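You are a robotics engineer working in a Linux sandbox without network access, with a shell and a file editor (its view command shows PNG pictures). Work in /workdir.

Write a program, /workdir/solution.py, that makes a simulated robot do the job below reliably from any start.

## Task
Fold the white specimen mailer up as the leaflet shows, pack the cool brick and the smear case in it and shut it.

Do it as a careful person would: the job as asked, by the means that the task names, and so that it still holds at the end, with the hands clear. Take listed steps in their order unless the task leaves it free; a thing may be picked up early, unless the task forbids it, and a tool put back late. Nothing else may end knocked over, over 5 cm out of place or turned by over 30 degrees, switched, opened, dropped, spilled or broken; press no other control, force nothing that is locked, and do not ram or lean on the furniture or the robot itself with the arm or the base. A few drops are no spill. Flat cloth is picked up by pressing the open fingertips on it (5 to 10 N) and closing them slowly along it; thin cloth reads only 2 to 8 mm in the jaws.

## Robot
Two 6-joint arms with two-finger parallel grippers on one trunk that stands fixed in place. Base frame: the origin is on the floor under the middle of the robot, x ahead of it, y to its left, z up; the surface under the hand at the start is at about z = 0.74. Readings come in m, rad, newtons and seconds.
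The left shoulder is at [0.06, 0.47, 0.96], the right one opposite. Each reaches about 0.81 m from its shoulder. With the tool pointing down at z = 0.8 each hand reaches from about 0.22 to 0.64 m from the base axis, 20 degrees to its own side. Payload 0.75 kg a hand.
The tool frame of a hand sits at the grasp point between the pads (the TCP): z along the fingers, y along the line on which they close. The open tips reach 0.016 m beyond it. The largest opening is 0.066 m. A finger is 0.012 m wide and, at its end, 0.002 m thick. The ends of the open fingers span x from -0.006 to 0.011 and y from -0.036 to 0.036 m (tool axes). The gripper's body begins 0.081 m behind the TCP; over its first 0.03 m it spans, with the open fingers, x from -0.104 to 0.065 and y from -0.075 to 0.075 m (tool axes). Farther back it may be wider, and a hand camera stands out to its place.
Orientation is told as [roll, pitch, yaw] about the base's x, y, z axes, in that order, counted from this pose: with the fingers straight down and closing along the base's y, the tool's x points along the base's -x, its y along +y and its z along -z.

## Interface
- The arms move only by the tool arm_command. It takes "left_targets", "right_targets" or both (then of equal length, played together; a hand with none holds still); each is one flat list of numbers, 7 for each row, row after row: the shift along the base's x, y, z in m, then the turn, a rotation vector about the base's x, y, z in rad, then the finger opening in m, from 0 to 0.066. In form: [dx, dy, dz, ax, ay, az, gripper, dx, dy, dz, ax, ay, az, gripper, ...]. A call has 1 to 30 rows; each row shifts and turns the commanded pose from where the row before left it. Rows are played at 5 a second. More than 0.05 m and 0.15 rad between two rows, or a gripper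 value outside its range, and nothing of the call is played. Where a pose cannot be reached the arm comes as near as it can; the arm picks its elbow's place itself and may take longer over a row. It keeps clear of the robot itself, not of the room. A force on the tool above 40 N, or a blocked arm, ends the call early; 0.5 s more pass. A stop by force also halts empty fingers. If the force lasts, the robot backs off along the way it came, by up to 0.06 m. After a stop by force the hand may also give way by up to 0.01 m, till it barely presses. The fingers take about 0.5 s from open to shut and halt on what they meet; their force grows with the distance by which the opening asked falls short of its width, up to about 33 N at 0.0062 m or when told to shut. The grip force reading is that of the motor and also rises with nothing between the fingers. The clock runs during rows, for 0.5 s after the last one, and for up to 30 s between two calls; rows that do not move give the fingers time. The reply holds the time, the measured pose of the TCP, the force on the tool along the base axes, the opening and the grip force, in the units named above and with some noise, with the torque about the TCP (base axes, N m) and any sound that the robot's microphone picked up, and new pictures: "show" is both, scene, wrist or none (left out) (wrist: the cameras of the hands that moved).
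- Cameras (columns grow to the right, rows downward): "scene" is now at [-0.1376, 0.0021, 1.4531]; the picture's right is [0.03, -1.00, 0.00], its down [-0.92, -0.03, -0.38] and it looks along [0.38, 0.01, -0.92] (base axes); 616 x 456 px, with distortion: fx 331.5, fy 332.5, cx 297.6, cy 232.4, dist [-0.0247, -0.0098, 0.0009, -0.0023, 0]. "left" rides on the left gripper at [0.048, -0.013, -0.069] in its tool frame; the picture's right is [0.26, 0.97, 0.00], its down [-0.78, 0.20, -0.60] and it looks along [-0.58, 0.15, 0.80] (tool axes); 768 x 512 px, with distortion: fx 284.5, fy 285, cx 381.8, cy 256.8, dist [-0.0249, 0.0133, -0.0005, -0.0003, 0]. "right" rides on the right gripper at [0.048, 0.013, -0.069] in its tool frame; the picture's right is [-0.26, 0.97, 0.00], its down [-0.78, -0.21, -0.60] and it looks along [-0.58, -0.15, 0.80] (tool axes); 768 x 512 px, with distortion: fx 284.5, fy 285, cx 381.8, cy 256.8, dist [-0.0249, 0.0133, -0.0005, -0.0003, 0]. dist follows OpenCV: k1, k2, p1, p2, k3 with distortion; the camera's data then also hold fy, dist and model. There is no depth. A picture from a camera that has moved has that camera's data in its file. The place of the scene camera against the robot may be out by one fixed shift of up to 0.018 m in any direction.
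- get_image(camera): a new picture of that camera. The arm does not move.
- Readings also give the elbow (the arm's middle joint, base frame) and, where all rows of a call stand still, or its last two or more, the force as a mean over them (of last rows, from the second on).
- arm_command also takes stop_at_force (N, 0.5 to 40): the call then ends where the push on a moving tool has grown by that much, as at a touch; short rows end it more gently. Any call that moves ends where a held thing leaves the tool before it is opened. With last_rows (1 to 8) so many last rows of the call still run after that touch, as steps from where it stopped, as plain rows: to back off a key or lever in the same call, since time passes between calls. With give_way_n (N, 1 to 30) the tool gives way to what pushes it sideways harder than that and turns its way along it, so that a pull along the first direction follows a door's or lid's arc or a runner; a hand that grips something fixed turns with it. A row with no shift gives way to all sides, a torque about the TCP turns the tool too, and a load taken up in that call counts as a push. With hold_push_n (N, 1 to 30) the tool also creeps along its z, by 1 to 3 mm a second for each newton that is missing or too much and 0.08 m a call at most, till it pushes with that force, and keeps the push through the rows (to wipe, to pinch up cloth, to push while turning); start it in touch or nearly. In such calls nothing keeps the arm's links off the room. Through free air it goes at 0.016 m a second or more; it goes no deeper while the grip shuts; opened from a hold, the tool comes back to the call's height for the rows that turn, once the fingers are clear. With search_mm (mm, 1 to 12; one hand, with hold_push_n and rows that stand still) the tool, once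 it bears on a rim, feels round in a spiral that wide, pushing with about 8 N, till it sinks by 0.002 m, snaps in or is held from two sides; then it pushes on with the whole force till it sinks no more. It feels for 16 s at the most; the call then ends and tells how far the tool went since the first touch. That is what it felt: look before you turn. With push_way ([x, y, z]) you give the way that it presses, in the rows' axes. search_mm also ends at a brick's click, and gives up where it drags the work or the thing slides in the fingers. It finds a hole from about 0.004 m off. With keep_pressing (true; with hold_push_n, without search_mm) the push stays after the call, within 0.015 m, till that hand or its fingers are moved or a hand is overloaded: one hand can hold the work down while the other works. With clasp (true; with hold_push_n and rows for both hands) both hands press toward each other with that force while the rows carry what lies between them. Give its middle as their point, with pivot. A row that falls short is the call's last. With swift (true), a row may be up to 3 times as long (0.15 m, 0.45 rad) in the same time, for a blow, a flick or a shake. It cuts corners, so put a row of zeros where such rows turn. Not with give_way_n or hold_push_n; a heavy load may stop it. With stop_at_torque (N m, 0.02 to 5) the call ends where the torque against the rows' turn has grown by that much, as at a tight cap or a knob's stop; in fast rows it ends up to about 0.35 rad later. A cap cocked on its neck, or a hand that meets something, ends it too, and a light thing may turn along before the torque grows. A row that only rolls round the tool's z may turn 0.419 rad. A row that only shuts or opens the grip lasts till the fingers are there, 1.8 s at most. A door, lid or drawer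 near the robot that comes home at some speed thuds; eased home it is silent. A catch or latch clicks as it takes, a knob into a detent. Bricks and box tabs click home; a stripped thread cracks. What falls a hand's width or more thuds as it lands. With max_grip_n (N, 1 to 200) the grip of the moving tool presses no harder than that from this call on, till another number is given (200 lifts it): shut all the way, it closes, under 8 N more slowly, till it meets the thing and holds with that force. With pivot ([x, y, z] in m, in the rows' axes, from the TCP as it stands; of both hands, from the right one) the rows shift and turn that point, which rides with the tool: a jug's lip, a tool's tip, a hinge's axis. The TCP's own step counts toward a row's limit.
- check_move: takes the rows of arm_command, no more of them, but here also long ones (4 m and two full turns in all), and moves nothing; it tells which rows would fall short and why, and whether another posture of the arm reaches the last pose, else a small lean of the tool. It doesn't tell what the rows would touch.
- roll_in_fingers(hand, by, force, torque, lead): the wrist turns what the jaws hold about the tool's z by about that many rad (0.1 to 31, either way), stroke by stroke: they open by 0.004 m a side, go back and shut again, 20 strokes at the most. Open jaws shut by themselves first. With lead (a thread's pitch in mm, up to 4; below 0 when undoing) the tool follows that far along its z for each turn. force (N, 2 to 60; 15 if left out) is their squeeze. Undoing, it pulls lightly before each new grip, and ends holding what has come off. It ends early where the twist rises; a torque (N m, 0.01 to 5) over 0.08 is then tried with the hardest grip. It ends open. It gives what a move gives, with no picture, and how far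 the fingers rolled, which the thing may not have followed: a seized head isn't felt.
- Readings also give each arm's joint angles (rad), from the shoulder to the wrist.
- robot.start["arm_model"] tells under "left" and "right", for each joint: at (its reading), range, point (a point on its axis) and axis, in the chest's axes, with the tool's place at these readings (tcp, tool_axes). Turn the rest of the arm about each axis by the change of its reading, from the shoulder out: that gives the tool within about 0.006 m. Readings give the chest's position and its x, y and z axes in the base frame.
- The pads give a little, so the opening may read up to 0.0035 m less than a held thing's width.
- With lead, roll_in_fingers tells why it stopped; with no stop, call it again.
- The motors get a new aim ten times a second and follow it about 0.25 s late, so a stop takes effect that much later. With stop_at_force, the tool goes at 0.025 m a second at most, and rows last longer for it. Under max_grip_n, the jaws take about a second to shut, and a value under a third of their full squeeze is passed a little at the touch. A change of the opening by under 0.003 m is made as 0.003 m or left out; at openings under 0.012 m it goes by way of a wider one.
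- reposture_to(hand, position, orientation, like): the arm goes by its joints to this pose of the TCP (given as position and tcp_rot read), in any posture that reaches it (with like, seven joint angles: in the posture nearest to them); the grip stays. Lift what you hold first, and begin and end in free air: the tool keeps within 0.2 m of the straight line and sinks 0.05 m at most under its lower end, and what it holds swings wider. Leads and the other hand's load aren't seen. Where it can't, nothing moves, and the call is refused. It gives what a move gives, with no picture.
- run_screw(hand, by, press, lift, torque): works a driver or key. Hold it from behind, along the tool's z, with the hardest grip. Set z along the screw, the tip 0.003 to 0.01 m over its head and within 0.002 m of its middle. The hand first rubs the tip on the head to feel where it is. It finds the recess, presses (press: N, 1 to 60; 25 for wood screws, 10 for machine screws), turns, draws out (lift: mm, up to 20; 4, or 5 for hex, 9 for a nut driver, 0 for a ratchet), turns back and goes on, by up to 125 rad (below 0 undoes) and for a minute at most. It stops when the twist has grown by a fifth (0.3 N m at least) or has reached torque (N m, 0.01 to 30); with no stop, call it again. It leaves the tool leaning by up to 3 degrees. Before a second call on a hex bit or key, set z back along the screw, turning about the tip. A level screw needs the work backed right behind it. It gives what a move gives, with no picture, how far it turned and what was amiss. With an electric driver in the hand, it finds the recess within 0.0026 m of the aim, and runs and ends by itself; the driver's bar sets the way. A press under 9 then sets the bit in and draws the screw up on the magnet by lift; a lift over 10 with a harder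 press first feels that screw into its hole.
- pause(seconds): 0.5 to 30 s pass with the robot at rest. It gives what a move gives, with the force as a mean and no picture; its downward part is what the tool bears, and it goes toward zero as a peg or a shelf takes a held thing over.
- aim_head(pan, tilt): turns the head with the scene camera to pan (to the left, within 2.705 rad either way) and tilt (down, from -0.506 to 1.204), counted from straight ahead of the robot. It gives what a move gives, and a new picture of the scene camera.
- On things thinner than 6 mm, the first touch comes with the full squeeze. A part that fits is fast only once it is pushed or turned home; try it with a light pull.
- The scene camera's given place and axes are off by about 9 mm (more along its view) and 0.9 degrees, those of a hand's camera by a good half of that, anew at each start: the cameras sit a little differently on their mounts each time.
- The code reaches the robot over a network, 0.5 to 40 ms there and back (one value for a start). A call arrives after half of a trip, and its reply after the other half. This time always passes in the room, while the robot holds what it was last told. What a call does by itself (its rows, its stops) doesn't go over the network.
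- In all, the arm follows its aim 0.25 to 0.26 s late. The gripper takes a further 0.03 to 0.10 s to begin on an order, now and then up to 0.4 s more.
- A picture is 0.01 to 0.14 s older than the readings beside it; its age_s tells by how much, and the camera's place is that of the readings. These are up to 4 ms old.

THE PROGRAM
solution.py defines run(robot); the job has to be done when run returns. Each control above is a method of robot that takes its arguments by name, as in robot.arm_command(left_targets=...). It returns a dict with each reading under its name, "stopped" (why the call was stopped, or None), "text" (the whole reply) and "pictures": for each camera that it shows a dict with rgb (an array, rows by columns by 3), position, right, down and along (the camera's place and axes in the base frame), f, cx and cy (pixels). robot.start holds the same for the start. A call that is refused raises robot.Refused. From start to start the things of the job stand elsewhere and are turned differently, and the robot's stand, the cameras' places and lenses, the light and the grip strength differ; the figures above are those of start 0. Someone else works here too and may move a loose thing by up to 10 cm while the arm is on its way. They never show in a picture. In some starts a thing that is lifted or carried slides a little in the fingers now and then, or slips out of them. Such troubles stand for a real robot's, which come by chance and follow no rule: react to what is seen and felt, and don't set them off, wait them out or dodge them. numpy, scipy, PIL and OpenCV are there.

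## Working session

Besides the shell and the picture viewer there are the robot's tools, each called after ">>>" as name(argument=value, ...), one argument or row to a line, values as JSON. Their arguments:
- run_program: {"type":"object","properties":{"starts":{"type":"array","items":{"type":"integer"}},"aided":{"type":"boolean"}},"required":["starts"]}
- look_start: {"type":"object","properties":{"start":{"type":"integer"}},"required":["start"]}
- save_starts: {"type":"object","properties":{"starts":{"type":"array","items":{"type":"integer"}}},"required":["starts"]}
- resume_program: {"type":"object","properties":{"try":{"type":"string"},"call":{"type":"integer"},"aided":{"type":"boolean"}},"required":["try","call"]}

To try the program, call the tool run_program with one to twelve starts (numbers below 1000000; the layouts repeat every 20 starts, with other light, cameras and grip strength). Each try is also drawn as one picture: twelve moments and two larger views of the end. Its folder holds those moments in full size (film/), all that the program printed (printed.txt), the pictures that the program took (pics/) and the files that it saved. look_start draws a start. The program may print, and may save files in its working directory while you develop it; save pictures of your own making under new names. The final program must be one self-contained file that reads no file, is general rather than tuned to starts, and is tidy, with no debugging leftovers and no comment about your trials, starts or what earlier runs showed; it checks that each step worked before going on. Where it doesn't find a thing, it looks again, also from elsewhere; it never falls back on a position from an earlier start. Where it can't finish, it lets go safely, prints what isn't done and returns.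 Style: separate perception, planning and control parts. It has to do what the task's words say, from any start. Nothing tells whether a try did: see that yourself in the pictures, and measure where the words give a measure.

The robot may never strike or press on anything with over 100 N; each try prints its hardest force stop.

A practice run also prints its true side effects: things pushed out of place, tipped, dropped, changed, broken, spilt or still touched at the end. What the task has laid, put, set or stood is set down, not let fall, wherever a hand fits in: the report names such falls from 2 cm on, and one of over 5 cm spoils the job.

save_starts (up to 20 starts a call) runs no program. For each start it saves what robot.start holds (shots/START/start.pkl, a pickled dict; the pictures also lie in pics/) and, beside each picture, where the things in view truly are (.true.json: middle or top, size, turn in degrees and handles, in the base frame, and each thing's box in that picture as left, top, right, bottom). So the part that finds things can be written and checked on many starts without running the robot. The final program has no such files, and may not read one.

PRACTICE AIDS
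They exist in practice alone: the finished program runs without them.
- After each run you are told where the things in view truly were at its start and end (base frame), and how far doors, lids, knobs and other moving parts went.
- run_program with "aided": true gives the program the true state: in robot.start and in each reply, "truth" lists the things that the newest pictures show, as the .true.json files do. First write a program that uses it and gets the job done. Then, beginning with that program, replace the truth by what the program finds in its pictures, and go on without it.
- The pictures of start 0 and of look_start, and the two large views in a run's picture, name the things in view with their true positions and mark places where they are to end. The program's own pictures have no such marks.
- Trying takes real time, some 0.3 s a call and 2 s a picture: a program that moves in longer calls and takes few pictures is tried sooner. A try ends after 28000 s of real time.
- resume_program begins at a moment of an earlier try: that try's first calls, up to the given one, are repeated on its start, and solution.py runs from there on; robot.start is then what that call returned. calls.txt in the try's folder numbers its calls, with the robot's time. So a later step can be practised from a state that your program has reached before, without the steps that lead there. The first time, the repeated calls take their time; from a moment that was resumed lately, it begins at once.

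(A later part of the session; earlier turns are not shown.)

```bash
cd /workdir && cat src/c_control.py src/d_plan.py
```

```text
# ======================================================================================
# Control
# ======================================================================================

MOVING_JOINTS = [0, 1, 3, 4, 5, 6]


class Arm:
    """One soft arm: where it is, what it was last told, and how far its joints trail their command."""

    SAG = np.array([0, 2.6, 2.0, 0, 3.0, 0]) * 1e-3            # rad for each N m of weight
    DRAG = np.array([2.5, 3.2, 4.0, 2.6, 3.6, 3.2]) * 1e-3     # rad, against the joint's motion
    STIFFNESS = np.array([60.0, 260, 210, 30, 60, 10])         # N m for each rad
    GIVE = 0.2                                                 # share of the strain that the joints really move
    DRAG_BY_LOAD = np.array([0, 1.4, 1.05, 0, 0, 0]) * 1e-3

    def __init__(self, hand, reply):
        self.hand = hand
        self.read(reply)
        self.aim = self.reading
        self.grip = OPEN
        self.sense = np.zeros(6)
        self.restart()

    def read(self, reply):
        def value(name):
            return np.array(reply[f"{self.hand}_{name}"], float)

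        self.reading = Pose(value("position"), Rotation.from_euler("xyz", value("tcp_rot")).as_matrix() @ FINGERS_DOWN)
        coarse = value("joint angles")[MOVING_JOINTS]
        off = forward(self.hand, coarse)
        error = np.r_[(self.reading.p - off.p) / 0.1e-3, vec_rot(self.reading.R @ off.R.T) / 0.5e-3]
        slopes = jacobian(self.hand, coarse) / np.array([0.1e-3] * 3 + [0.5e-3] * 3)[:, None]
        self.joints = coarse + np.linalg.solve(slopes.T @ slopes + np.eye(6) / 1.5e-3 ** 2, slopes.T @ error)
        self.width, self.force = float(value("width")), value("contact_force")

    def lead(self, q, sense):
        """How far the command must be ahead of joint angles q that are moving in that sense."""
        load = weight_torques(self.hand, q)
        return -self.SAG * load + (self.DRAG + self.DRAG_BY_LOAD * np.abs(load)) * sense

    def commands(self, joint_path, pushes):
        """The aims that make the joints follow the path while the fingertips push with the given forces."""
        aims = []
        self.travel = np.zeros(6)
        for q, push in zip(joint_path, pushes):
            strain = jacobian(self.hand, q, TIP)[:3].T @ push / self.STIFFNESS
            moved = q + self.GIVE * strain - self.turning_point
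            going = (np.abs(moved) > 1.2e-3) | (moved * self.sense > 0)
            sense = np.where(going, np.sign(moved), self.sense)
            self.travel = np.where(sense == self.sense, self.travel, 0) + np.abs(moved) * going
            self.turning_point, self.sense = self.turning_point + moved * going, sense
            aims.append(forward(self.hand, q + self.lead(q, self.sense) + strain))
            self.goal, self.push = q, np.array(push, float)
        return aims

    def restart(self):
        """Plans the next move from where the arm is, not from where it was sent."""
        self.goal, self.turning_point, self.push = self.joints, self.joints, np.zeros(3)

    def halt(self):
        """After a stop the command is the pose then measured, under which the arm has since sagged."""
        load = weight_torques(self.hand, self.joints)
        sagged = np.maximum(self.SAG * np.abs(load) - 0.5 * (self.DRAG + self.DRAG_BY_LOAD * np.abs(load)), 0)
        self.aim = forward(self.hand, self.joints - np.sign(load) * sagged)

    def learn(self):
        """After a move through free air, corrects the record of the command by where the arm came to rest."""
        told = inverse(self.hand, self.aim, self.joints)
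        implied = self.joints + self.lead(self.joints, self.sense)
        if told is None or abs(self.joints[4]) < 0.15:
            self.aim = self.aim.toward(forward(self.hand, implied), 0.5)
        else:
            missed = implied - told
            trust = np.where((self.travel > 6e-3) | (np.abs(missed) > 0.012), 0.85, 0.4)
            self.aim = forward(self.hand, told + trust * missed)
        self.restart()


class Rig:
    """The robot's two arms and its cameras, in true coordinates."""

    def __init__(self, robot):
        self.robot = robot
        self.reply = robot.start
        self.calibration = Calibration()
        self.arms = {hand: Arm(hand, robot.start) for hand in HANDS}
        self.sounds = []

    def take(self, reply):
        self.reply = reply
        for heard in re.findall(r"heard: (.*)", reply["text"]):
            self.sounds += heard.split(", ")
        for arm in self.arms.values():
            arm.read(reply)

    def joints(self, hand):
        return self.arms[hand].joints + self.calibration.offsets(hand)

    def tool(self, hand):
        return forward(hand, self.joints(hand))

    def goal(self, hand):
        return forward(hand, self.arms[hand].goal + self.calibration.offsets(hand))

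    def look(self, camera):
        picture = self.robot.get_image(camera=camera)["pictures"][camera]
        arm = self.arms.get(camera)
        view = View(camera, picture, arm.joints, arm.reading) if arm else View(camera, picture)
        view.pose = self.calibration.camera_pose(view)
        return view

    def solve_path(self, hand, poses):
        path, q = [], self.joints(hand)
        for pose in poses:
            q = inverse(hand, pose, q)
            if q is None or joint_margin(q - self.calibration.offsets(hand)) < 0.02:
                raise Unfinished(f"the {hand} hand cannot reach {np.round(pose.p, 3)}")
            path.append(q)
        return path

    def play(self, joint_paths, grips=None, free=True, pushes=None, **options):
        """Plays paths of true joint angles, one entry a row; `grips` holds an opening or one for each row."""
        count = max(len(path) for path in joint_paths.values())
        rows = {}
        for hand, path in joint_paths.items():
            arm = self.arms[hand]
            path = [q - self.calibration.offsets(hand) for q in path]
            grip = np.atleast_1d((grips or {}).get(hand, arm.grip))
            aims = arm.commands(path, np.broadcast_to((pushes or {}).get(hand, np.zeros(3)), (len(path), 3)))
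            rows[hand] = [(aims[min(k, len(aims) - 1)], grip[min(k, len(grip) - 1)]) for k in range(count)]
        if not self.run_rows(rows, options):
            return False
        if free is not False:
            for hand in (joint_paths if free is True else free):
                self.arms[hand].learn()
        return True

    def run_rows(self, rows, options):
        """Sends rows of (aim, opening). Card that slips between the jaws stops a call; the rest is then sent again."""
        slips = 0
        while len(next(iter(rows.values()))):
            rows = self.within_limits(rows)
            resting = {hand: (arm.aim, arm.grip) for hand, arm in self.arms.items() if hand not in rows}
            played = 30
            if not self.send({hand: part[:30] for hand, part in rows.items()}, options):
                slip = re.search(r"row (\d+).*held thing left", self.reply["stopped"] or "")
                if slip is None or slips > 12:
                    for arm in self.arms.values():
                        arm.restart()
                    return False
                played, slips = int(slip.group(1)) - 1, slips + 1
                count = len(next(iter(rows.values())))
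                rows = {**rows, **{hand: [row] * count for hand, row in resting.items()}}
            rows = {hand: part[played:] for hand, part in rows.items()}
        return True

    def within_limits(self, rows):
        """Splits rows that are too long for the robot."""
        split = {hand: [] for hand in rows}
        before = {hand: self.arms[hand].aim for hand in rows}
        for step in zip(*rows.values()):
            step = dict(zip(rows, step))
            parts = max(int(np.max(np.divide(before[hand].gap(aim), (0.048, 0.145)))) + 1
                        for hand, (aim, _) in step.items())
            for hand, (aim, grip) in step.items():
                split[hand] += [(before[hand].toward(aim, (k + 1) / parts), grip) for k in range(parts)]
                before[hand] = aim
        return split

    def send(self, rows, options):
        targets = {}
        for hand, part in rows.items():
            arm, flat = self.arms[hand], []
            for aim, grip in part:
                arm.grip = float(np.clip(grip, 0, OPEN))
                flat += [*(aim.p - arm.aim.p), *vec_rot(aim.R @ arm.aim.R.T), arm.grip]
                arm.aim = aim
            targets[f"{hand}_targets"] = [float(x) for x in flat]
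        self.take(self.robot.arm_command(show="none", **targets, **options))
        short = [hand for hand in rows if f"{hand} hand out of reach" in self.reply["text"]]
        for hand in HANDS if self.reply["stopped"] else short:
            self.arms[hand].halt()
        return not self.reply["stopped"] and not short

    def follow(self, paths, grips=None, step=4 * MM, free=False, pushes=None, **options):
        """Leads the hands in straight lines through their lists of poses, in step with each other.

        `grips` and `pushes` hold one value for a hand, or one for each of its poses.
        """
        count = max(len(path) for path in paths.values())

        def padded(values):
            return list(values) + [values[-1]] * (count - len(values))

        knots = {hand: [(self.goal(hand), self.arms[hand].grip, self.arms[hand].push)] + list(zip(
            padded(path), padded(np.atleast_1d((grips or {}).get(hand, self.arms[hand].grip))),
            padded(np.reshape((pushes or {}).get(hand, np.zeros(3)), (-1, 3))))) for hand, path in paths.items()}
        dense = {hand: [] for hand in paths}
        for k in range(count):
            parts = max(int(np.max(np.divide(own[k][0].gap(own[k + 1][0]), (step, min(0.13, 9 * step))))) + 1
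                        for own in knots.values())
            for hand, own in knots.items():
                (pose, grip, push), (next_pose, next_grip, next_push) = own[k:k + 2]
                dense[hand] += [(pose.toward(next_pose, s), grip + s * (next_grip - grip), push + s * (next_push - push))
                                for s in np.arange(1, parts + 1) / parts]
        return self.play({hand: self.solve_path(hand, [row[0] for row in rows]) for hand, rows in dense.items()},
                         {hand: [row[1] for row in rows] for hand, rows in dense.items()}, free,
                         {hand: [row[2] for row in rows] for hand, rows in dense.items()}, **options)

    def swing(self, hand, joint_path, opening):
        """Swings a hand through free air along a path of joint angles, easing into its end."""
        tail = [joint_path[-2] + share * (joint_path[-1] - joint_path[-2]) for share in (0.7, 1.0)]
        return self.play({hand: joint_path[1:-1] + tail}, {hand: opening})

    def settle(self, goals, tolerance=1.2 * MM, tries=3):
        """Creeps the last millimetres to the goals in free air."""
        for _ in range(tries):
            off = {hand: goal for hand, goal in goals.items() if self.tool(hand).gap(goal)[0] > tolerance}
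            if not off:
                break
            self.follow({hand: [goal] for hand, goal in off.items()}, step=2 * MM, free=True)

    def grip(self, openings, rows=3, **options):
        return self.run_rows({hand: [(self.arms[hand].aim, width)] * rows for hand, width in openings.items()}, options)


# ======================================================================================
# Planning
# ======================================================================================

def rpy_pose(position, roll, pitch, yaw):
    return Pose(position, rot_z(yaw) @ rot_y(pitch) @ rot_x(roll) @ FINGERS_DOWN)


def parked(hand):
    return rpy_pose((0.30, 0.40 * SIDE[hand], 1.0), 0, 0, 0)


def attitude(lean_u, lean_v, yaw):
    """Fingers down, turned by `yaw`, with the wrist leaning toward u and v; all in degrees.

    At no yaw the fingers close along v and the camera is on the robot's side.
    """
    return rot_vec(np.radians([-lean_v, lean_u, 0])) @ rot_z(np.radians(yaw)) @ FINGERS_DOWN


def lowest_corner(R, opening=0.0, outward=None):
    """The lowest corner of the fingertips (tool frame); of one pad only if the way `outward` to it is given."""
    sides = (1, -1) if outward is None else (np.sign(R[:, 1] @ outward),)
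    across = opening / 2 + (TIP_THICKNESS if outward is None else 0)
    corners = np.array([(x, s * across, TIP[2]) for x in TIP_EDGES for s in sides])
    return corners[np.argmin(corners @ R[2])]


def placed(point, R, contact=TIP):
    """The tool pose that has `contact` (tool frame) at `point`."""
    return Pose(np.asarray(point, float) - R @ contact, R)


def survey_poses(hand, blank):
    """Hand poses from which the camera sees the blank, in postures that differ in every joint."""
    s = SIDE[hand]
    shift = np.clip(s * blank.p[1], -0.02, 0.12)
    spots = [(0.30, 0.10, 0.93, 0, 0, 0.5), (0.33, 0.08, 0.92, -0.6, 0, 0), (0.30, 0.08, 0.84, -0.15, -0.3, -0.3),
             (0.36, 0.24, 0.87, -0.55, 0, -1.57), (0.33, 0.15, 0.96, 0.1, 0.2, -1.57),
             (0.44, 0.17, 0.90, -0.2, 0.3, -2.1), (0.42, 0.11, 0.92, -0.35, 0, -2.8)]
    return [rpy_pose((x, s * (y + shift), z), s * roll, pitch, s * yaw) for x, y, z, roll, pitch, yaw in spots]


def watching(hand):
    """A hand's pose, in the mailer's frame, from which its camera sees all of the mailer."""
    s = SIDE[hand]
    return placed(mm(-65, 140 * s, 175), attitude(-8, 32 * s, -30 * s))


def touching(point, R, opening=0.0):
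    """The tool pose with the middle of the fingertips over `point` and their lowest corner at its height."""
    pose = placed(point, R)
    return pose.shifted((0, 0, point[2] - (pose @ lowest_corner(R, opening))[2]))


def ease(hand, pose):
    """How far an arm stays from its limits at a pose."""
    q = inverse(hand, pose)
    return -1.0 if q is None else min(joint_margin(q), q[4] - 0.1, q[2] - 0.3)


def best_grip(hand, pose):
    """The hand's pose in the frame of a flat block: across its upper half, leaning along it where the arm can."""
    def comfort(grip):
        return min(0.25, *(ease(hand, (pose @ grip).shifted((0, 0, z))) for z in (0, 0.07)))

    s = SIDE[hand]
    return max((Pose(R=rot_z(turn)) @ touching(mm(0, 0, 6), attitude(0, lean * s, -90 * s), OPEN)
                for lean in (16, 24, 8, 3) for turn in (-np.pi / 2, np.pi / 2)), key=comfort)


# ---- keeping clear ----

PLATFORM_FRONT, PLATFORM_TOP = 0.201, 0.848
LEAFLET_FOOT, LEAFLET_LEAN, LEAFLET_TOP = 0.60, np.radians(29), 1.02
FOREARM_RADIUS = 0.045


def against(angles, name, spot, R, opening=0.0, finger=None):
    """The tool pose with a fingertip at `spot` (u, v in mm) of a panel's outer face, backed off till it only touches.

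    All is in the mailer's frame. With an open hand, `finger` points from its middle to the finger that touches.
    """
    panel = panel_poses(angles)[name]
    outward = -panel.R[:, 2]
    sides = (1, -1) if finger is None else (int(np.sign(R[:, 1] @ finger)),)
    tips = np.array([(x, s * (opening / 2 + y), TIP[2]) for x in TIP_EDGES for s in sides for y in (0, TIP_THICKNESS)])
    pose = placed(panel @ mm(*spot, 0), R, tips.mean(0))
    points = pose.inverse() @ (panel @ (panel_points(name) * (1, 1, 0)))
    fingers = hand_solids("left", round(opening / MM))
    depths = [fingers[(1 - s) // 2].last_exit(points, -R.T @ outward) for s in sides]
    return pose.shifted(max(*depths, ((tips.mean(0) - tips) @ R.T @ outward).max()) * outward)


def under_edge(angles, name, spot, R, opening, finger, depth=0.0):
    """The tool pose with one pad on the lower rim of a panel at `spot`, `depth` from the pad's tip."""
    return placed(panel_poses(angles)[name] @ mm(*spot, 0), R, lowest_corner(R, opening, finger) - (0, 0, depth))


def wing_pinch(back, lid, twist=0, wing=0, front=0, depth=30, ramp=0, opening=CARD):
    """The right hand's pose round the lid's right wing, with the mailer tipped over its front crease by `front`."""
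    poses = panel_poses({"back": back, "lid": lid, "right wing": wing, "front": front})
    pad = np.array([TIP[0], -opening / 2, TIP[2] - depth * MM])
    pose = poses["front"].inverse() @ poses["right wing"] @ placed(mm(178, -136.6, 0), attitude(0, ramp - 90, 0), pad)
    return pose @ Pose(R=rot_z(np.radians(twist)))


def front_push(angle, lean, opening):
    """The right hand's pose with its near pad on the outside of the front wall."""
    wall, R = panel_poses({"front": angle})["front"], rot_y(np.radians(lean)) @ attitude(0, -12, 90)
    corner = lowest_corner(R, opening, (-1, 0, 0))
    pose, side = placed(wall @ mm(-101, 40, 0), R, corner), np.sign(corner[1])
    overlap = side * (pose.inverse() @ (wall @ mm(-114.7, 40, 0)))[1] - opening / 2
    return pose.shifted(max(overlap, 0) * side * R[:, 1])


def flap_angles(side, outer, top, inner):
    return {f"{side} outer": outer, f"{side} top": top, f"{side} inner": inner}


def between(knots, parts):
    """The rows of a table with evenly spaced rows put in."""
    knots = np.array(knots, float)
    return np.vstack([knots[:1]] + [np.linspace(a, b, parts + 1)[1:] for a, b in zip(knots, knots[1:])])


class Room:
    """What a hand must keep clear of: the furniture, the given points, and the other hand."""

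    def __init__(self, hand, points, other_joints, other_opening):
        self.hand = hand
        other = hand_skin(OTHER[hand], forward(OTHER[hand], other_joints), other_opening)
        self.points = np.vstack([points, other])
        self.margins = np.r_[np.full(len(points), CARD / 2), np.full(len(other), 12 * MM)]

    def gap(self, q, opening):
        tool, joints, _ = arm_chain(self.hand, q)
        x, _, z = hand_skin(self.hand, tool, opening).T
        leaflet = (LEAFLET_FOOT - x) * np.cos(LEAFLET_LEAN) + (z - TABLE_Z) * np.sin(LEAFLET_LEAN)
        gaps = [z.min() - TABLE_Z, np.maximum(x - PLATFORM_FRONT, z - PLATFORM_TOP).min(),
                np.maximum(leaflet, z - LEAFLET_TOP).min()]
        elbow, forearm = joints[2], joints[3] - joints[2]
        along = np.clip((self.points - elbow) @ forearm / FOREARM ** 2, 0, 1)
        gaps.append(np.linalg.norm(self.points - elbow - along[:, None] * forearm, axis=1).min() - FOREARM_RADIUS)
        local = tool.inverse() @ self.points
        near = np.linalg.norm(local - (0, 0, -0.1), axis=1) < 0.19
        if near.any():
            gaps += [(solid.distances(local[near]) - self.margins[near]).min()
                     for solid in hand_solids(self.hand, round(opening / MM))]
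        return min(gaps)


def joint_line(start, end):
    """Joint angles from `start` (left out) to `end`, one row apart."""
    count = 1 + int(np.max(np.abs(end - start) / (0.05, 0.06, 0.08, 0.12, 0.1, 0.12)))
    return list(np.linspace(start, end, count + 1)[1:])


def plan_transit(room, start, end, opening):
    """The shortest of several joint paths from `start` to `end` that keeps well clear of everything."""
    hand = room.hand

    def escapes(q):
        pose = forward(hand, q)
        shifts = [(0, 0, rise) for rise in (0.04, 0.09, 0.16)]
        shifts += [-back * pose.R[:, 2] for back in (0.05, 0.11)]
        shifts += [(-back, SIDE[hand] * out, rise) for back in (0, 0.05) for out, rise in ((0.08, 0.08), (0.15, 0.14))]
        found = [inverse(hand, pose.shifted(shift)) for shift in shifts]
        return [[]] + [[via] for via in found if via is not None and joint_margin(via) > 0.08 and via[4] > 0.2]

    ends = [(forward(hand, q).p, room.gap(q, opening)) for q in (start, end)]
    known = {}

    def spare(a, b):
        """By how much the line from a to b has more room than is asked for; less is asked near the path's ends."""
        key = a.tobytes() + b.tobytes()
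        if key not in known:
            known[key] = 0.0
            for q in joint_line(a, b):
                place = forward(hand, q).p
                asked = min([18 * MM] + [gap - 3 * MM + 0.15 * np.linalg.norm(place - p) for p, gap in ends])
                known[key] = min(known[key], room.gap(q, opening) - asked)
                if known[key] < -12 * MM:
                    break
        return known[key]

    aside = inverse(hand, parked(hand))
    routes = [[start, *out, *middle, *back, end] for out in escapes(start) for back in escapes(end) for middle in ([], [aside])]
    routes.sort(key=lambda route: sum(len(joint_line(a, b)) + 2 for a, b in zip(route, route[1:])))
    best, most = None, -12 * MM
    for route in routes:
        least = 0.0
        for a, b in zip(route, route[1:]):
            least = min(least, spare(a, b))
            if least <= most:
                break
        if least > most:
            best, most = route, least
        if most >= 0:
            break
    if best is None:
        raise Unfinished(f"no free way for the {hand} hand")
    return [start] + [q for a, b in zip(best, best[1:]) for q in joint_line(a, b)]
```

```bash
cd /workdir && cat src/e_job.py dev/lib.py
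```

```text
# ======================================================================================
# The job
# ======================================================================================

PRYING_PLACE = (0.305, 0.02, np.radians(-15))
FOLDING_PLACE = (0.41, 0.0, 0.0)


class Workbench:
    """The rig together with what is known of the things on the table, and the basic moves."""

    def __init__(self, rig):
        self.rig = rig
        self.mailer = None
        self.items = [Item("cool brick", mm(100, 52, 16)), Item("smear case", mm(84, 40, 16))]

    def room(self, hand):
        things = [thing for thing in [self.mailer, *self.items] if thing is not None and thing.pose is not None]
        points = np.vstack([np.zeros((0, 3))] + [thing.points() for thing in things])
        other = OTHER[hand]
        return Room(hand, points, self.rig.joints(other), self.rig.arms[other].width)

    def move(self, hand, pose, opening=None):
        """Takes a hand through free air to a pose."""
        arm = self.rig.arms[hand]
        opening = arm.grip if opening is None else opening
        end = inverse(hand, pose)
        if end is None or joint_margin(end) < 0.04:
            raise Unfinished(f"the {hand} hand cannot reach {np.round(pose.p, 3)}")
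        path = plan_transit(self.room(hand), self.rig.joints(hand), end, max(opening, arm.width))
        if not self.rig.swing(hand, path, opening):
            raise Unfinished(f"the {hand} hand was stopped on its way")

    def stand_back(self, *hands):
        for hand in sorted(hands, key=lambda hand: SIDE[hand] * (self.mailer.pose.inverse() @ self.rig.tool(hand) @ mm(0, 0, -100))[1]):
            if self.rig.tool(hand).gap(self.mailer.pose @ watching(hand))[0] > 0.02:
                self.move(hand, self.mailer.pose @ watching(hand), OPEN)

    def lead(self, hand, poses, step_mm, pushes=None, openings=None, free=False):
        """Leads one hand through poses given in the mailer's frame, as are the pushes."""
        frame = self.mailer.pose
        return self.rig.follow({hand: [frame @ pose for pose in poses]}, None if openings is None else {hand: openings},
                               step_mm * MM, free, None if pushes is None else {hand: np.array(pushes) @ frame.R.T})

    def insist(self, hand, pose):
        """Pushes harder till a loaded hand no longer trails its pose sideways, where the arm is soft; gives the push."""
        rig, goal = self.rig, self.mailer.pose @ pose
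        sideways = unit(np.cross((0, 0, 1), goal.p - shoulder(hand)))
        for _ in range(4):
            trail = (goal @ TIP - rig.tool(hand) @ TIP) @ sideways
            if abs(trail) < 1.5 * MM:
                break
            rig.follow({hand: [goal] * 2}, pushes={hand: rig.arms[hand].push + np.clip(200 * trail, -2, 2) * sideways})
        return self.mailer.pose.R.T @ rig.arms[hand].push

    def wait(self, seconds):
        self.rig.take(self.rig.robot.pause(seconds=seconds))

    def slide(self, hand, *shifts, opening=None):
        """Shifts a hand in straight lines through free air, each shift counted from where it is now."""
        start = self.rig.goal(hand)
        self.rig.follow({hand: [start.shifted(shift) for shift in shifts]},
                        None if opening is None else {hand: opening}, step=12 * MM, free=True)

    def land(self, poses, force):
        """Sets fingertips down from just above and presses with them."""
        self.rig.follow({hand: [pose.shifted(mm(0, 0, 5))] for hand, pose in poses.items()}, step=6 * MM, free=True)
        self.rig.follow({hand: [pose] * 3 for hand, pose in poses.items()}, step=2 * MM,
                        pushes={hand: [(0, 0, -1), (0, 0, -force / 2), (0, 0, -force)] for hand in poses})

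    def hold(self, hand, u, v, R, opening=0.0, force=14):
        """Holds the mailer down at a point of a panel that lies flat."""
        pose = touching(mm(u, v, CARD / MM), R, opening)
        self.move(hand, (self.mailer.pose @ pose).shifted(mm(0, 0, 25)), opening)
        self.land({hand: self.mailer.pose @ pose}, force)

    def brace(self, hand, push, force=14):
        """What a holding hand must push with to stay put against the other's push: its arm is soft sideways."""
        sideways = unit(np.cross((0, 0, 1), self.rig.goal(hand).p - shoulder(hand)))
        return -0.45 * (push @ sideways) * sideways + (0, 0, -force)

    def lift_off(self, *hands):
        start = {hand: self.rig.tool(hand) for hand in hands}
        self.rig.follow({hand: [self.rig.goal(hand), start[hand].shifted(mm(0, 0, 4)), start[hand].shifted(mm(0, 0, 25))]
                         for hand in hands}, step=10 * MM, free=True)

    # ---- loose things ----

    def pick(self, hand, item):
        rig = self.rig
        grip = best_grip(hand, item.pose)
        self.move(hand, (item.pose @ grip).shifted(mm(0, 0, 70)), OPEN)
        self.find(item, hand)
        grasp = item.pose @ grip
        rig.follow({hand: [grasp.shifted(mm(0, 0, 25))]}, step=12 * MM, free=True)
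        rig.follow({hand: [grasp]}, step=5 * MM, free=True)
        rig.grip({hand: 0.0}, rows=2, max_grip_n=14)
        held, item.pose = grip.inverse(), None
        self.slide(hand, mm(0, 0, 60))
        return held

    def put(self, hand, item, held, pose):
        rig = self.rig
        goal = pose @ held.inverse()
        self.move(hand, goal.shifted(mm(0, 0, 50)))
        rig.follow({hand: [goal.shifted(mm(0, 0, 6))]}, step=10 * MM, free=True)
        rig.follow({hand: [goal]}, step=2 * MM)
        rig.grip({hand: OPEN}, rows=3, max_grip_n=200)
        item.pose = pose
        self.slide(hand, mm(0, 0, 50))

    def set_aside(self, item):
        hand = "left" if item.pose.p[1] > 0 else "right"
        held = self.pick(hand, item)
        turn = np.round(yaw_of(self.rig.tool(hand) @ held) / (np.pi / 2)) * np.pi / 2
        self.put(hand, item, held, table_pose(0.36, 0.47 * SIDE[hand], turn))

    # ---- the mailer ----

    def drag(self, place):
        """Drags the mailer to a place with a fingertip of each hand on its side flaps."""
        rig = self.rig
        spots = {hand: touching(mm(30, 125 * s, CARD / MM), attitude(8, 15 * s, 90 * s)) for hand, s in SIDE.items()}
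        for _ in range(4):
            start, goal = self.mailer.pose, table_pose(*place, self.mailer.pose.p[2])
            distance, turn = start.gap(goal)
            if distance < 8 * MM and turn < 0.05:
                return
            for hand in HANDS:
                self.move(hand, (start @ spots[hand]).shifted(mm(0, 0, 25)), 0.0)
            self.land({hand: start @ spots[hand] for hand in HANDS}, 7)
            pull = {hand: 3 * unit((goal @ spots[hand]).p - (start @ spots[hand]).p) for hand in HANDS}
            rig.follow({hand: [start.toward(goal, share) @ spots[hand] for share in (0.02, 0.33, 0.66, 1, 1)] for hand in HANDS},
                       step=5 * MM, pushes={hand: [pull[hand] + (0, 0, -7)] * 4 + [(0, 0, -4)] for hand in HANDS})
            self.lift_off(*HANDS)
            self.mailer.pose = goal
            self.measure()
import glob,pickle,json
for _f in sorted(glob.glob('/workdir/src/[a-y]_*.py')): exec(compile(open(_f).read(),_f,'exec'))
np.set_printoptions(precision=2,suppress=True,linewidth=200)
def mkview(cam,r,pic=None):
    pic=pic or r['pictures'][cam]
    if cam=='scene': return View(cam,pic)
    tool=Pose(r[cam+'_position'],Rotation.from_euler('xyz',r[cam+'_tcp_rot']).as_matrix()@FINGERS_DOWN)
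    qm=np.array(r[cam+'_joint angles'])[[0,1,3,4,5,6]]; q=inverse(cam,tool,qm)
    if q is None or abs(q-qm).max()>0.01: q=qm
    return View(cam,pic,q,tool)
NAMES={'front wall':'front','back wall':'back','tuck flap':'tuck','lid':'lid'}
for _s in HANDS:
    for a,b in (('front ear','front ear'),('back ear','back ear'),('lid wing','wing'),('outer wall','outer'),('wall top','top'),('inner wall','inner')): NAMES[f'{_s} {a}']=f'{_s} {b}'
def truth(reply):
    ang={};other={}
    for t in reply.get('truth',[]):
        n=t['name'].replace('white specimen mailer','').strip()
        if 'now' in t: ang[NAMES[n]]=t['now']
        else: other[n or 'box']=t
    return ang,other
def short(n): return ''.join(w[0] for w in n.split()).upper() if ' ' in n else n
LAST={}
def tell(rig,tag=''):
    ang,o=truth(rig.reply); b=o.get('box',{})
    extra=[l for l in rig.reply['text'].split('\n') if not l.startswith(('time_s','left_','right_','chest','head')) and 'joints allow' not in l]
    print(f"#{rig.robot.n} {tag}",' '.join(f'{short(k)}={v:.1f}' for k,v in sorted(ang.items()) if abs(v-LAST.get(k,0))>0.7),f'n{len(ang)}',[round(x*1000) for x in b.get('centre',[])],b.get('yaw'),b.get('tilt') or ''); LAST.update({k:v for k,v in ang.items() if abs(v-LAST.get(k,0))>0.7})
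class Counter:
    def __init__(s,r,n=0): s._r=r; s.n=n; s.start=r.start; s.Refused=r.Refused
    def __getattr__(s,k):
        f=getattr(s._r,k)
        def g(**kw):
            s.n+=1; r=f(**kw)
            ex=[l for l in r.get('text','').split('\n') if l.strip() and not l.startswith(('time_s','left_','right_','chest','head')) and 'joints allow' not in l and 'picture' not in l and l!='taken']
            if ex: print(f'  <{s.n} {k}>',*[l.replace('; the commanded pose is now the measured one','')[:150] for l in ex])
            return r
        return g
def save(rig,name,**kw):
    r=rig.robot; rig.robot=None; rep=rig.reply; rig.reply=None
    d=dict(arms={h:dict(vars(a),aim=(a.aim.p,a.aim.R),reading=None) for h,a in rig.arms.items()},cal=rig.calibration.values,n=r.n,kw={k:(('Pose',v.p,v.R) if isinstance(v,Pose) else v) for k,v in kw.items()})
    pickle.dump(d,open(name+'.pkl','wb')); rig.robot=r; rig.reply=rep; print('saved',name,'at call',r.n)
def load(robot,path):
    d=pickle.load(open(path,'rb')); rig=Rig(Counter(robot,d['n'])); rig.calibration.values=d['cal']
    for h,a in rig.arms.items():
        v=d['arms'][h]; a.aim=Pose(*v['aim']); a.grip=v['grip']; a.sense=v['sense']
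    return rig,{k:(Pose(*v[1:]) if isinstance(v,tuple) and v[0]=='Pose' else v) for k,v in d['kw'].items()}
def tip(rig,h,box,c=TIP): return (box.inverse()@rig.tool(h)@c)*1000
def M(*a): return np.array(a,float)*MM
def snap(rig,name,cams=('scene',)):
    ims=[]
    for c in cams:
        v=rig.look(c); im=v.raw[...,::-1]
        if c=='scene': im=cv2.resize(im[60:330,130:490],None,fx=512/270,fy=512/270,interpolation=cv2.INTER_CUBIC)
        else: im=im[::-1,::-1]
        ims.append(im)
    cv2.imwrite(f'v_{rig.robot.n:03d}_{name}.jpg',np.hstack(ims))
import copy
SNAP={}; NOTES={}
def _plain(v):
    if isinstance(v,Pose): return ('Pose',v.p.copy(),v.R.copy())
    if isinstance(v,dict): return {k:_plain(x) for k,x in v.items()}
    return copy.deepcopy(v)
def _rich(v):
    if isinstance(v,tuple) and len(v)==3 and isinstance(v[0],str) and v[0]=='Pose': return Pose(*v[1:])
    if isinstance(v,dict): return {k:_rich(x) for k,x in v.items()}
    return v
def _snap(rig):
    if not hasattr(rig.robot,'n'): return
    SNAP[rig.robot.n]=_plain(dict(arms={h:dict(aim=a.aim,grip=a.grip,sense=a.sense,goal=a.goal,turning_point=a.turning_point,push=a.push) for h,a in rig.arms.items()},cal=rig.calibration.values,notes={k:(v() if callable(v) else v) for k,v in NOTES.items()}))
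def _wrap(name):
    f=getattr(Rig,name)
    def g(self,*a,**k):
        _snap(self)
        try: return f(self,*a,**k)
        finally: _snap(self)
    setattr(Rig,name,g)
for _n in ('play','grip','look'): _wrap(_n)
import atexit; atexit.register(lambda: SNAP and pickle.dump(SNAP,open('states.pkl','wb')))
def resume(robot,run,call):
    S=pickle.load(open(glob.glob(f'/workdir/runs/{run:03d}_*/states.pkl')[0],'rb')); SNAP.update({k:v for k,v in S.items() if k<=call})
    d=_rich(S[max(k for k in S if k<=call)]); rig=Rig(Counter(robot,call)); rig.calibration.values=d['cal']
    for h,a in rig.arms.items(): vars(a).update(d['arms'][h])
    NOTES.update(d['notes']); return rig
def true_box(rig):
    """Box pose from truth (yaw from panel centres where there are some)."""
    ang,o=truth(rig.reply); b=o['box']; c=np.array(b['centre']); yaw=np.radians(b['yaw']+90)
    return table_pose(c[0],c[1],yaw)
def ang(rig): return truth(rig.reply)[0]
def D(**k): return {n.replace('_',' '):v for n,v in k.items()}
def press(rig,h,pose,force,grip=None):
    g=None if grip is None else {h:grip}
    rig.follow({h:[pose.shifted((0,0,0.02))]},g,step=0.02,free=True)
    rig.follow({h:[pose.shifted((0,0,0.005))]},step=0.004,free=True)
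    rig.follow({h:[pose]},step=0.002,pushes={h:(0,0,-1)})
    at=Pose((*pose.p[:2],rig.tool(h).p[2]),pose.R)
    rig.follow({h:[pose]*2},pushes={h:[(0,0,-force/2),(0,0,-force)]})
    return at
def tipdown(pt,R,w=0): 
    c=lowest_corner(R,w); P=placed(pt,R,TIP); return P.shifted((0,0,pt[2]-(P@c)[2]))
def look_truth(rig): rig.look('scene')
LOG=[]
_send=Rig.send
def _logged(self,rows,options):
    ok=_send(self,rows,options)
    r=self.reply
    LOG.append(dict(n=getattr(self.robot,'n',0),moved=list(rows),opt=options,ok=ok,t=r['time_s'],**{h:dict(aim=(a.aim.p,a.aim.R),q=a.joints.copy(),F=np.array(r.get(h+'_mean force',r[h+'_contact_force'])),T=np.array(r[h+'_torque']),sense=a.sense.copy()) for h,a in self.arms.items()}))
    return ok
Rig.send=_logged
atexit.register(lambda: LOG and pickle.dump(LOG,open('log.pkl','wb')))
def TB(reply):
    """true box pose, refined from panel pivots"""
    a,o=truth(reply); b=o['box']; yaw=np.radians(b['yaw']+90); src=[(0,0)]; dst=[b['centre'][:2]]
    for t in reply['truth']:
        n=NAMES.get(t['name'].replace('white specimen mailer','').strip())
        if n and PANELS[n].parent=='base': src.append(PANELS[n].pivot[:2]); dst.append(t['pivot'][:2])
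    src=np.array(src,float); dst=np.array(dst)
    f=lambda x: np.r_[((src@rot_z(x[2])[:2,:2].T+x[:2]-dst)/0.0003).ravel(),(x[2]-yaw)/0.005]
    x=least_squares(f,[*b['centre'][:2],yaw]).x
    return table_pose(*x)
exec(open('/workdir/dev/clear.py').read())

def _base():
    return globals().get('Job',Workbench)
class Dev(_base()):
    """truth-fed job with shorthand; lengths mm, angles deg"""
    def __init__(s,rig):
        super().__init__(rig)
        s.mailer=Mailer(NOTES.get('B'),NOTES.get('A')); NOTES['B']=lambda:s.mailer.pose; NOTES['A']=lambda:s.mailer.angles
        for it in s.items: it.pose=NOTES.get(it.name); NOTES[it.name]=lambda it=it:it.pose
        s.keep=NOTES.get('keep',{}); NOTES['keep']=lambda:s.keep
    B=property(lambda s:s.mailer.pose)
    def record(s,kind,cams,**extra):
        rig=s.rig; pics={}; A={}; O={}
        for c in cams:
            r=rig.robot.get_image(camera=c); p=dict(r['pictures'][c]); a,o=truth(r); A.update(a); O.update(o)
            p['rgb']=cv2.imencode('.jpg',np.asarray(p['rgb'])[...,::-1],[cv2.IMWRITE_JPEG_QUALITY,97,cv2.IMWRITE_JPEG_SAMPLING_FACTOR,cv2.IMWRITE_JPEG_SAMPLING_FACTOR_444])[1]; pics[c]=p
            if c=='scene': B=TB(r)
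        _snap(rig)
        pickle.dump(_plain(dict(pics=pics,A=A,O=O,B=B,prior=dict(pose=s.mailer.pose,angles=s.mailer.angles),cal=rig.calibration.values,arms={h:dict(joints=a.joints,reading=a.reading,width=a.width) for h,a in rig.arms.items()},**extra)),open(f'{kind}_{rig.robot.n:03d}.pkl','wb'))
        return B,A,O
    def measure(s,*creases):
        B,A,O=s.record('m',('left','right','scene'),creases=creases)
        s.mailer.pose=B.shifted(NOTES.get('off',(0.0015,0,0.0004))); s.mailer.angles.update(A)
        print(f'#{s.rig.robot.n} box',(s.B.p[:2]*1000).round(0),round(np.degrees(yaw_of(s.B)),1),*[f'{short(c)}={s.mailer.angles[c]:.0f}'+('' if c in A else '?') for c in creases]); return s.B
    def survey(s):
        super().survey(); B,_,_=s.record('m',('scene',),creases=()); NOTES['off']=s.mailer.pose.p-B.p; print('survey off',NOTES['off']*1000,np.degrees(yaw_of(s.B)-yaw_of(B)).round(2))
    see=measure
    def find(s,item,cam='scene'):
        t=s.record('i',dict.fromkeys((cam,'scene')),item=item.name,guess=item.pose)[2][item.name]; y=np.radians(t['yaw']); y=y if item.pose is None else y+np.pi*np.round((yaw_of(item.pose)-y)/np.pi); item.pose=table_pose(*t['centre'][:2],y,t['foot_top_z'][0])
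    def st(s,t,h=None,c=TIP): tell(s.rig,f"{t} "+(f"{tip(s.rig,h,s.B,c).round(1)} F{s.rig.arms[h].force.round(0)} w{s.rig.arms[h].width*1000:.1f}" if h else ''))
def pad_on(panel,point,edge,R,w,outward):
    c=lowest_corner(R,w,outward); s=np.sign(c[1]); T=placed(panel@point,R,c)
    over=s*(T.inverse()@(panel@edge))[1]-w/2
    return T.shifted(max(over,0)*s*R[:,1])
def leaning(lu,lv,yaw): return rot_y(np.radians(lu))@attitude(0,lv,yaw)
def _note(s,*a):
    if not getattr(s,'talk',False): return
    h=getattr(s,'watch','right'); why=s.rig.reply.get('stopped') or ''; snd=[l for l in s.rig.reply['text'].split('\n') if 'sound' in l.lower() or 'heard' in l.lower()]
    cams=getattr(s,'cams',('scene',)); name=str(a[0]).replace(' ','')[:12]
    if getattr(s,'snaps',False): snap(s.rig,name,cams)
    else:
        for c in cams: s.rig.look(c)
    s.st(' '.join(map(str,a)),h)
Dev.note=_note
```

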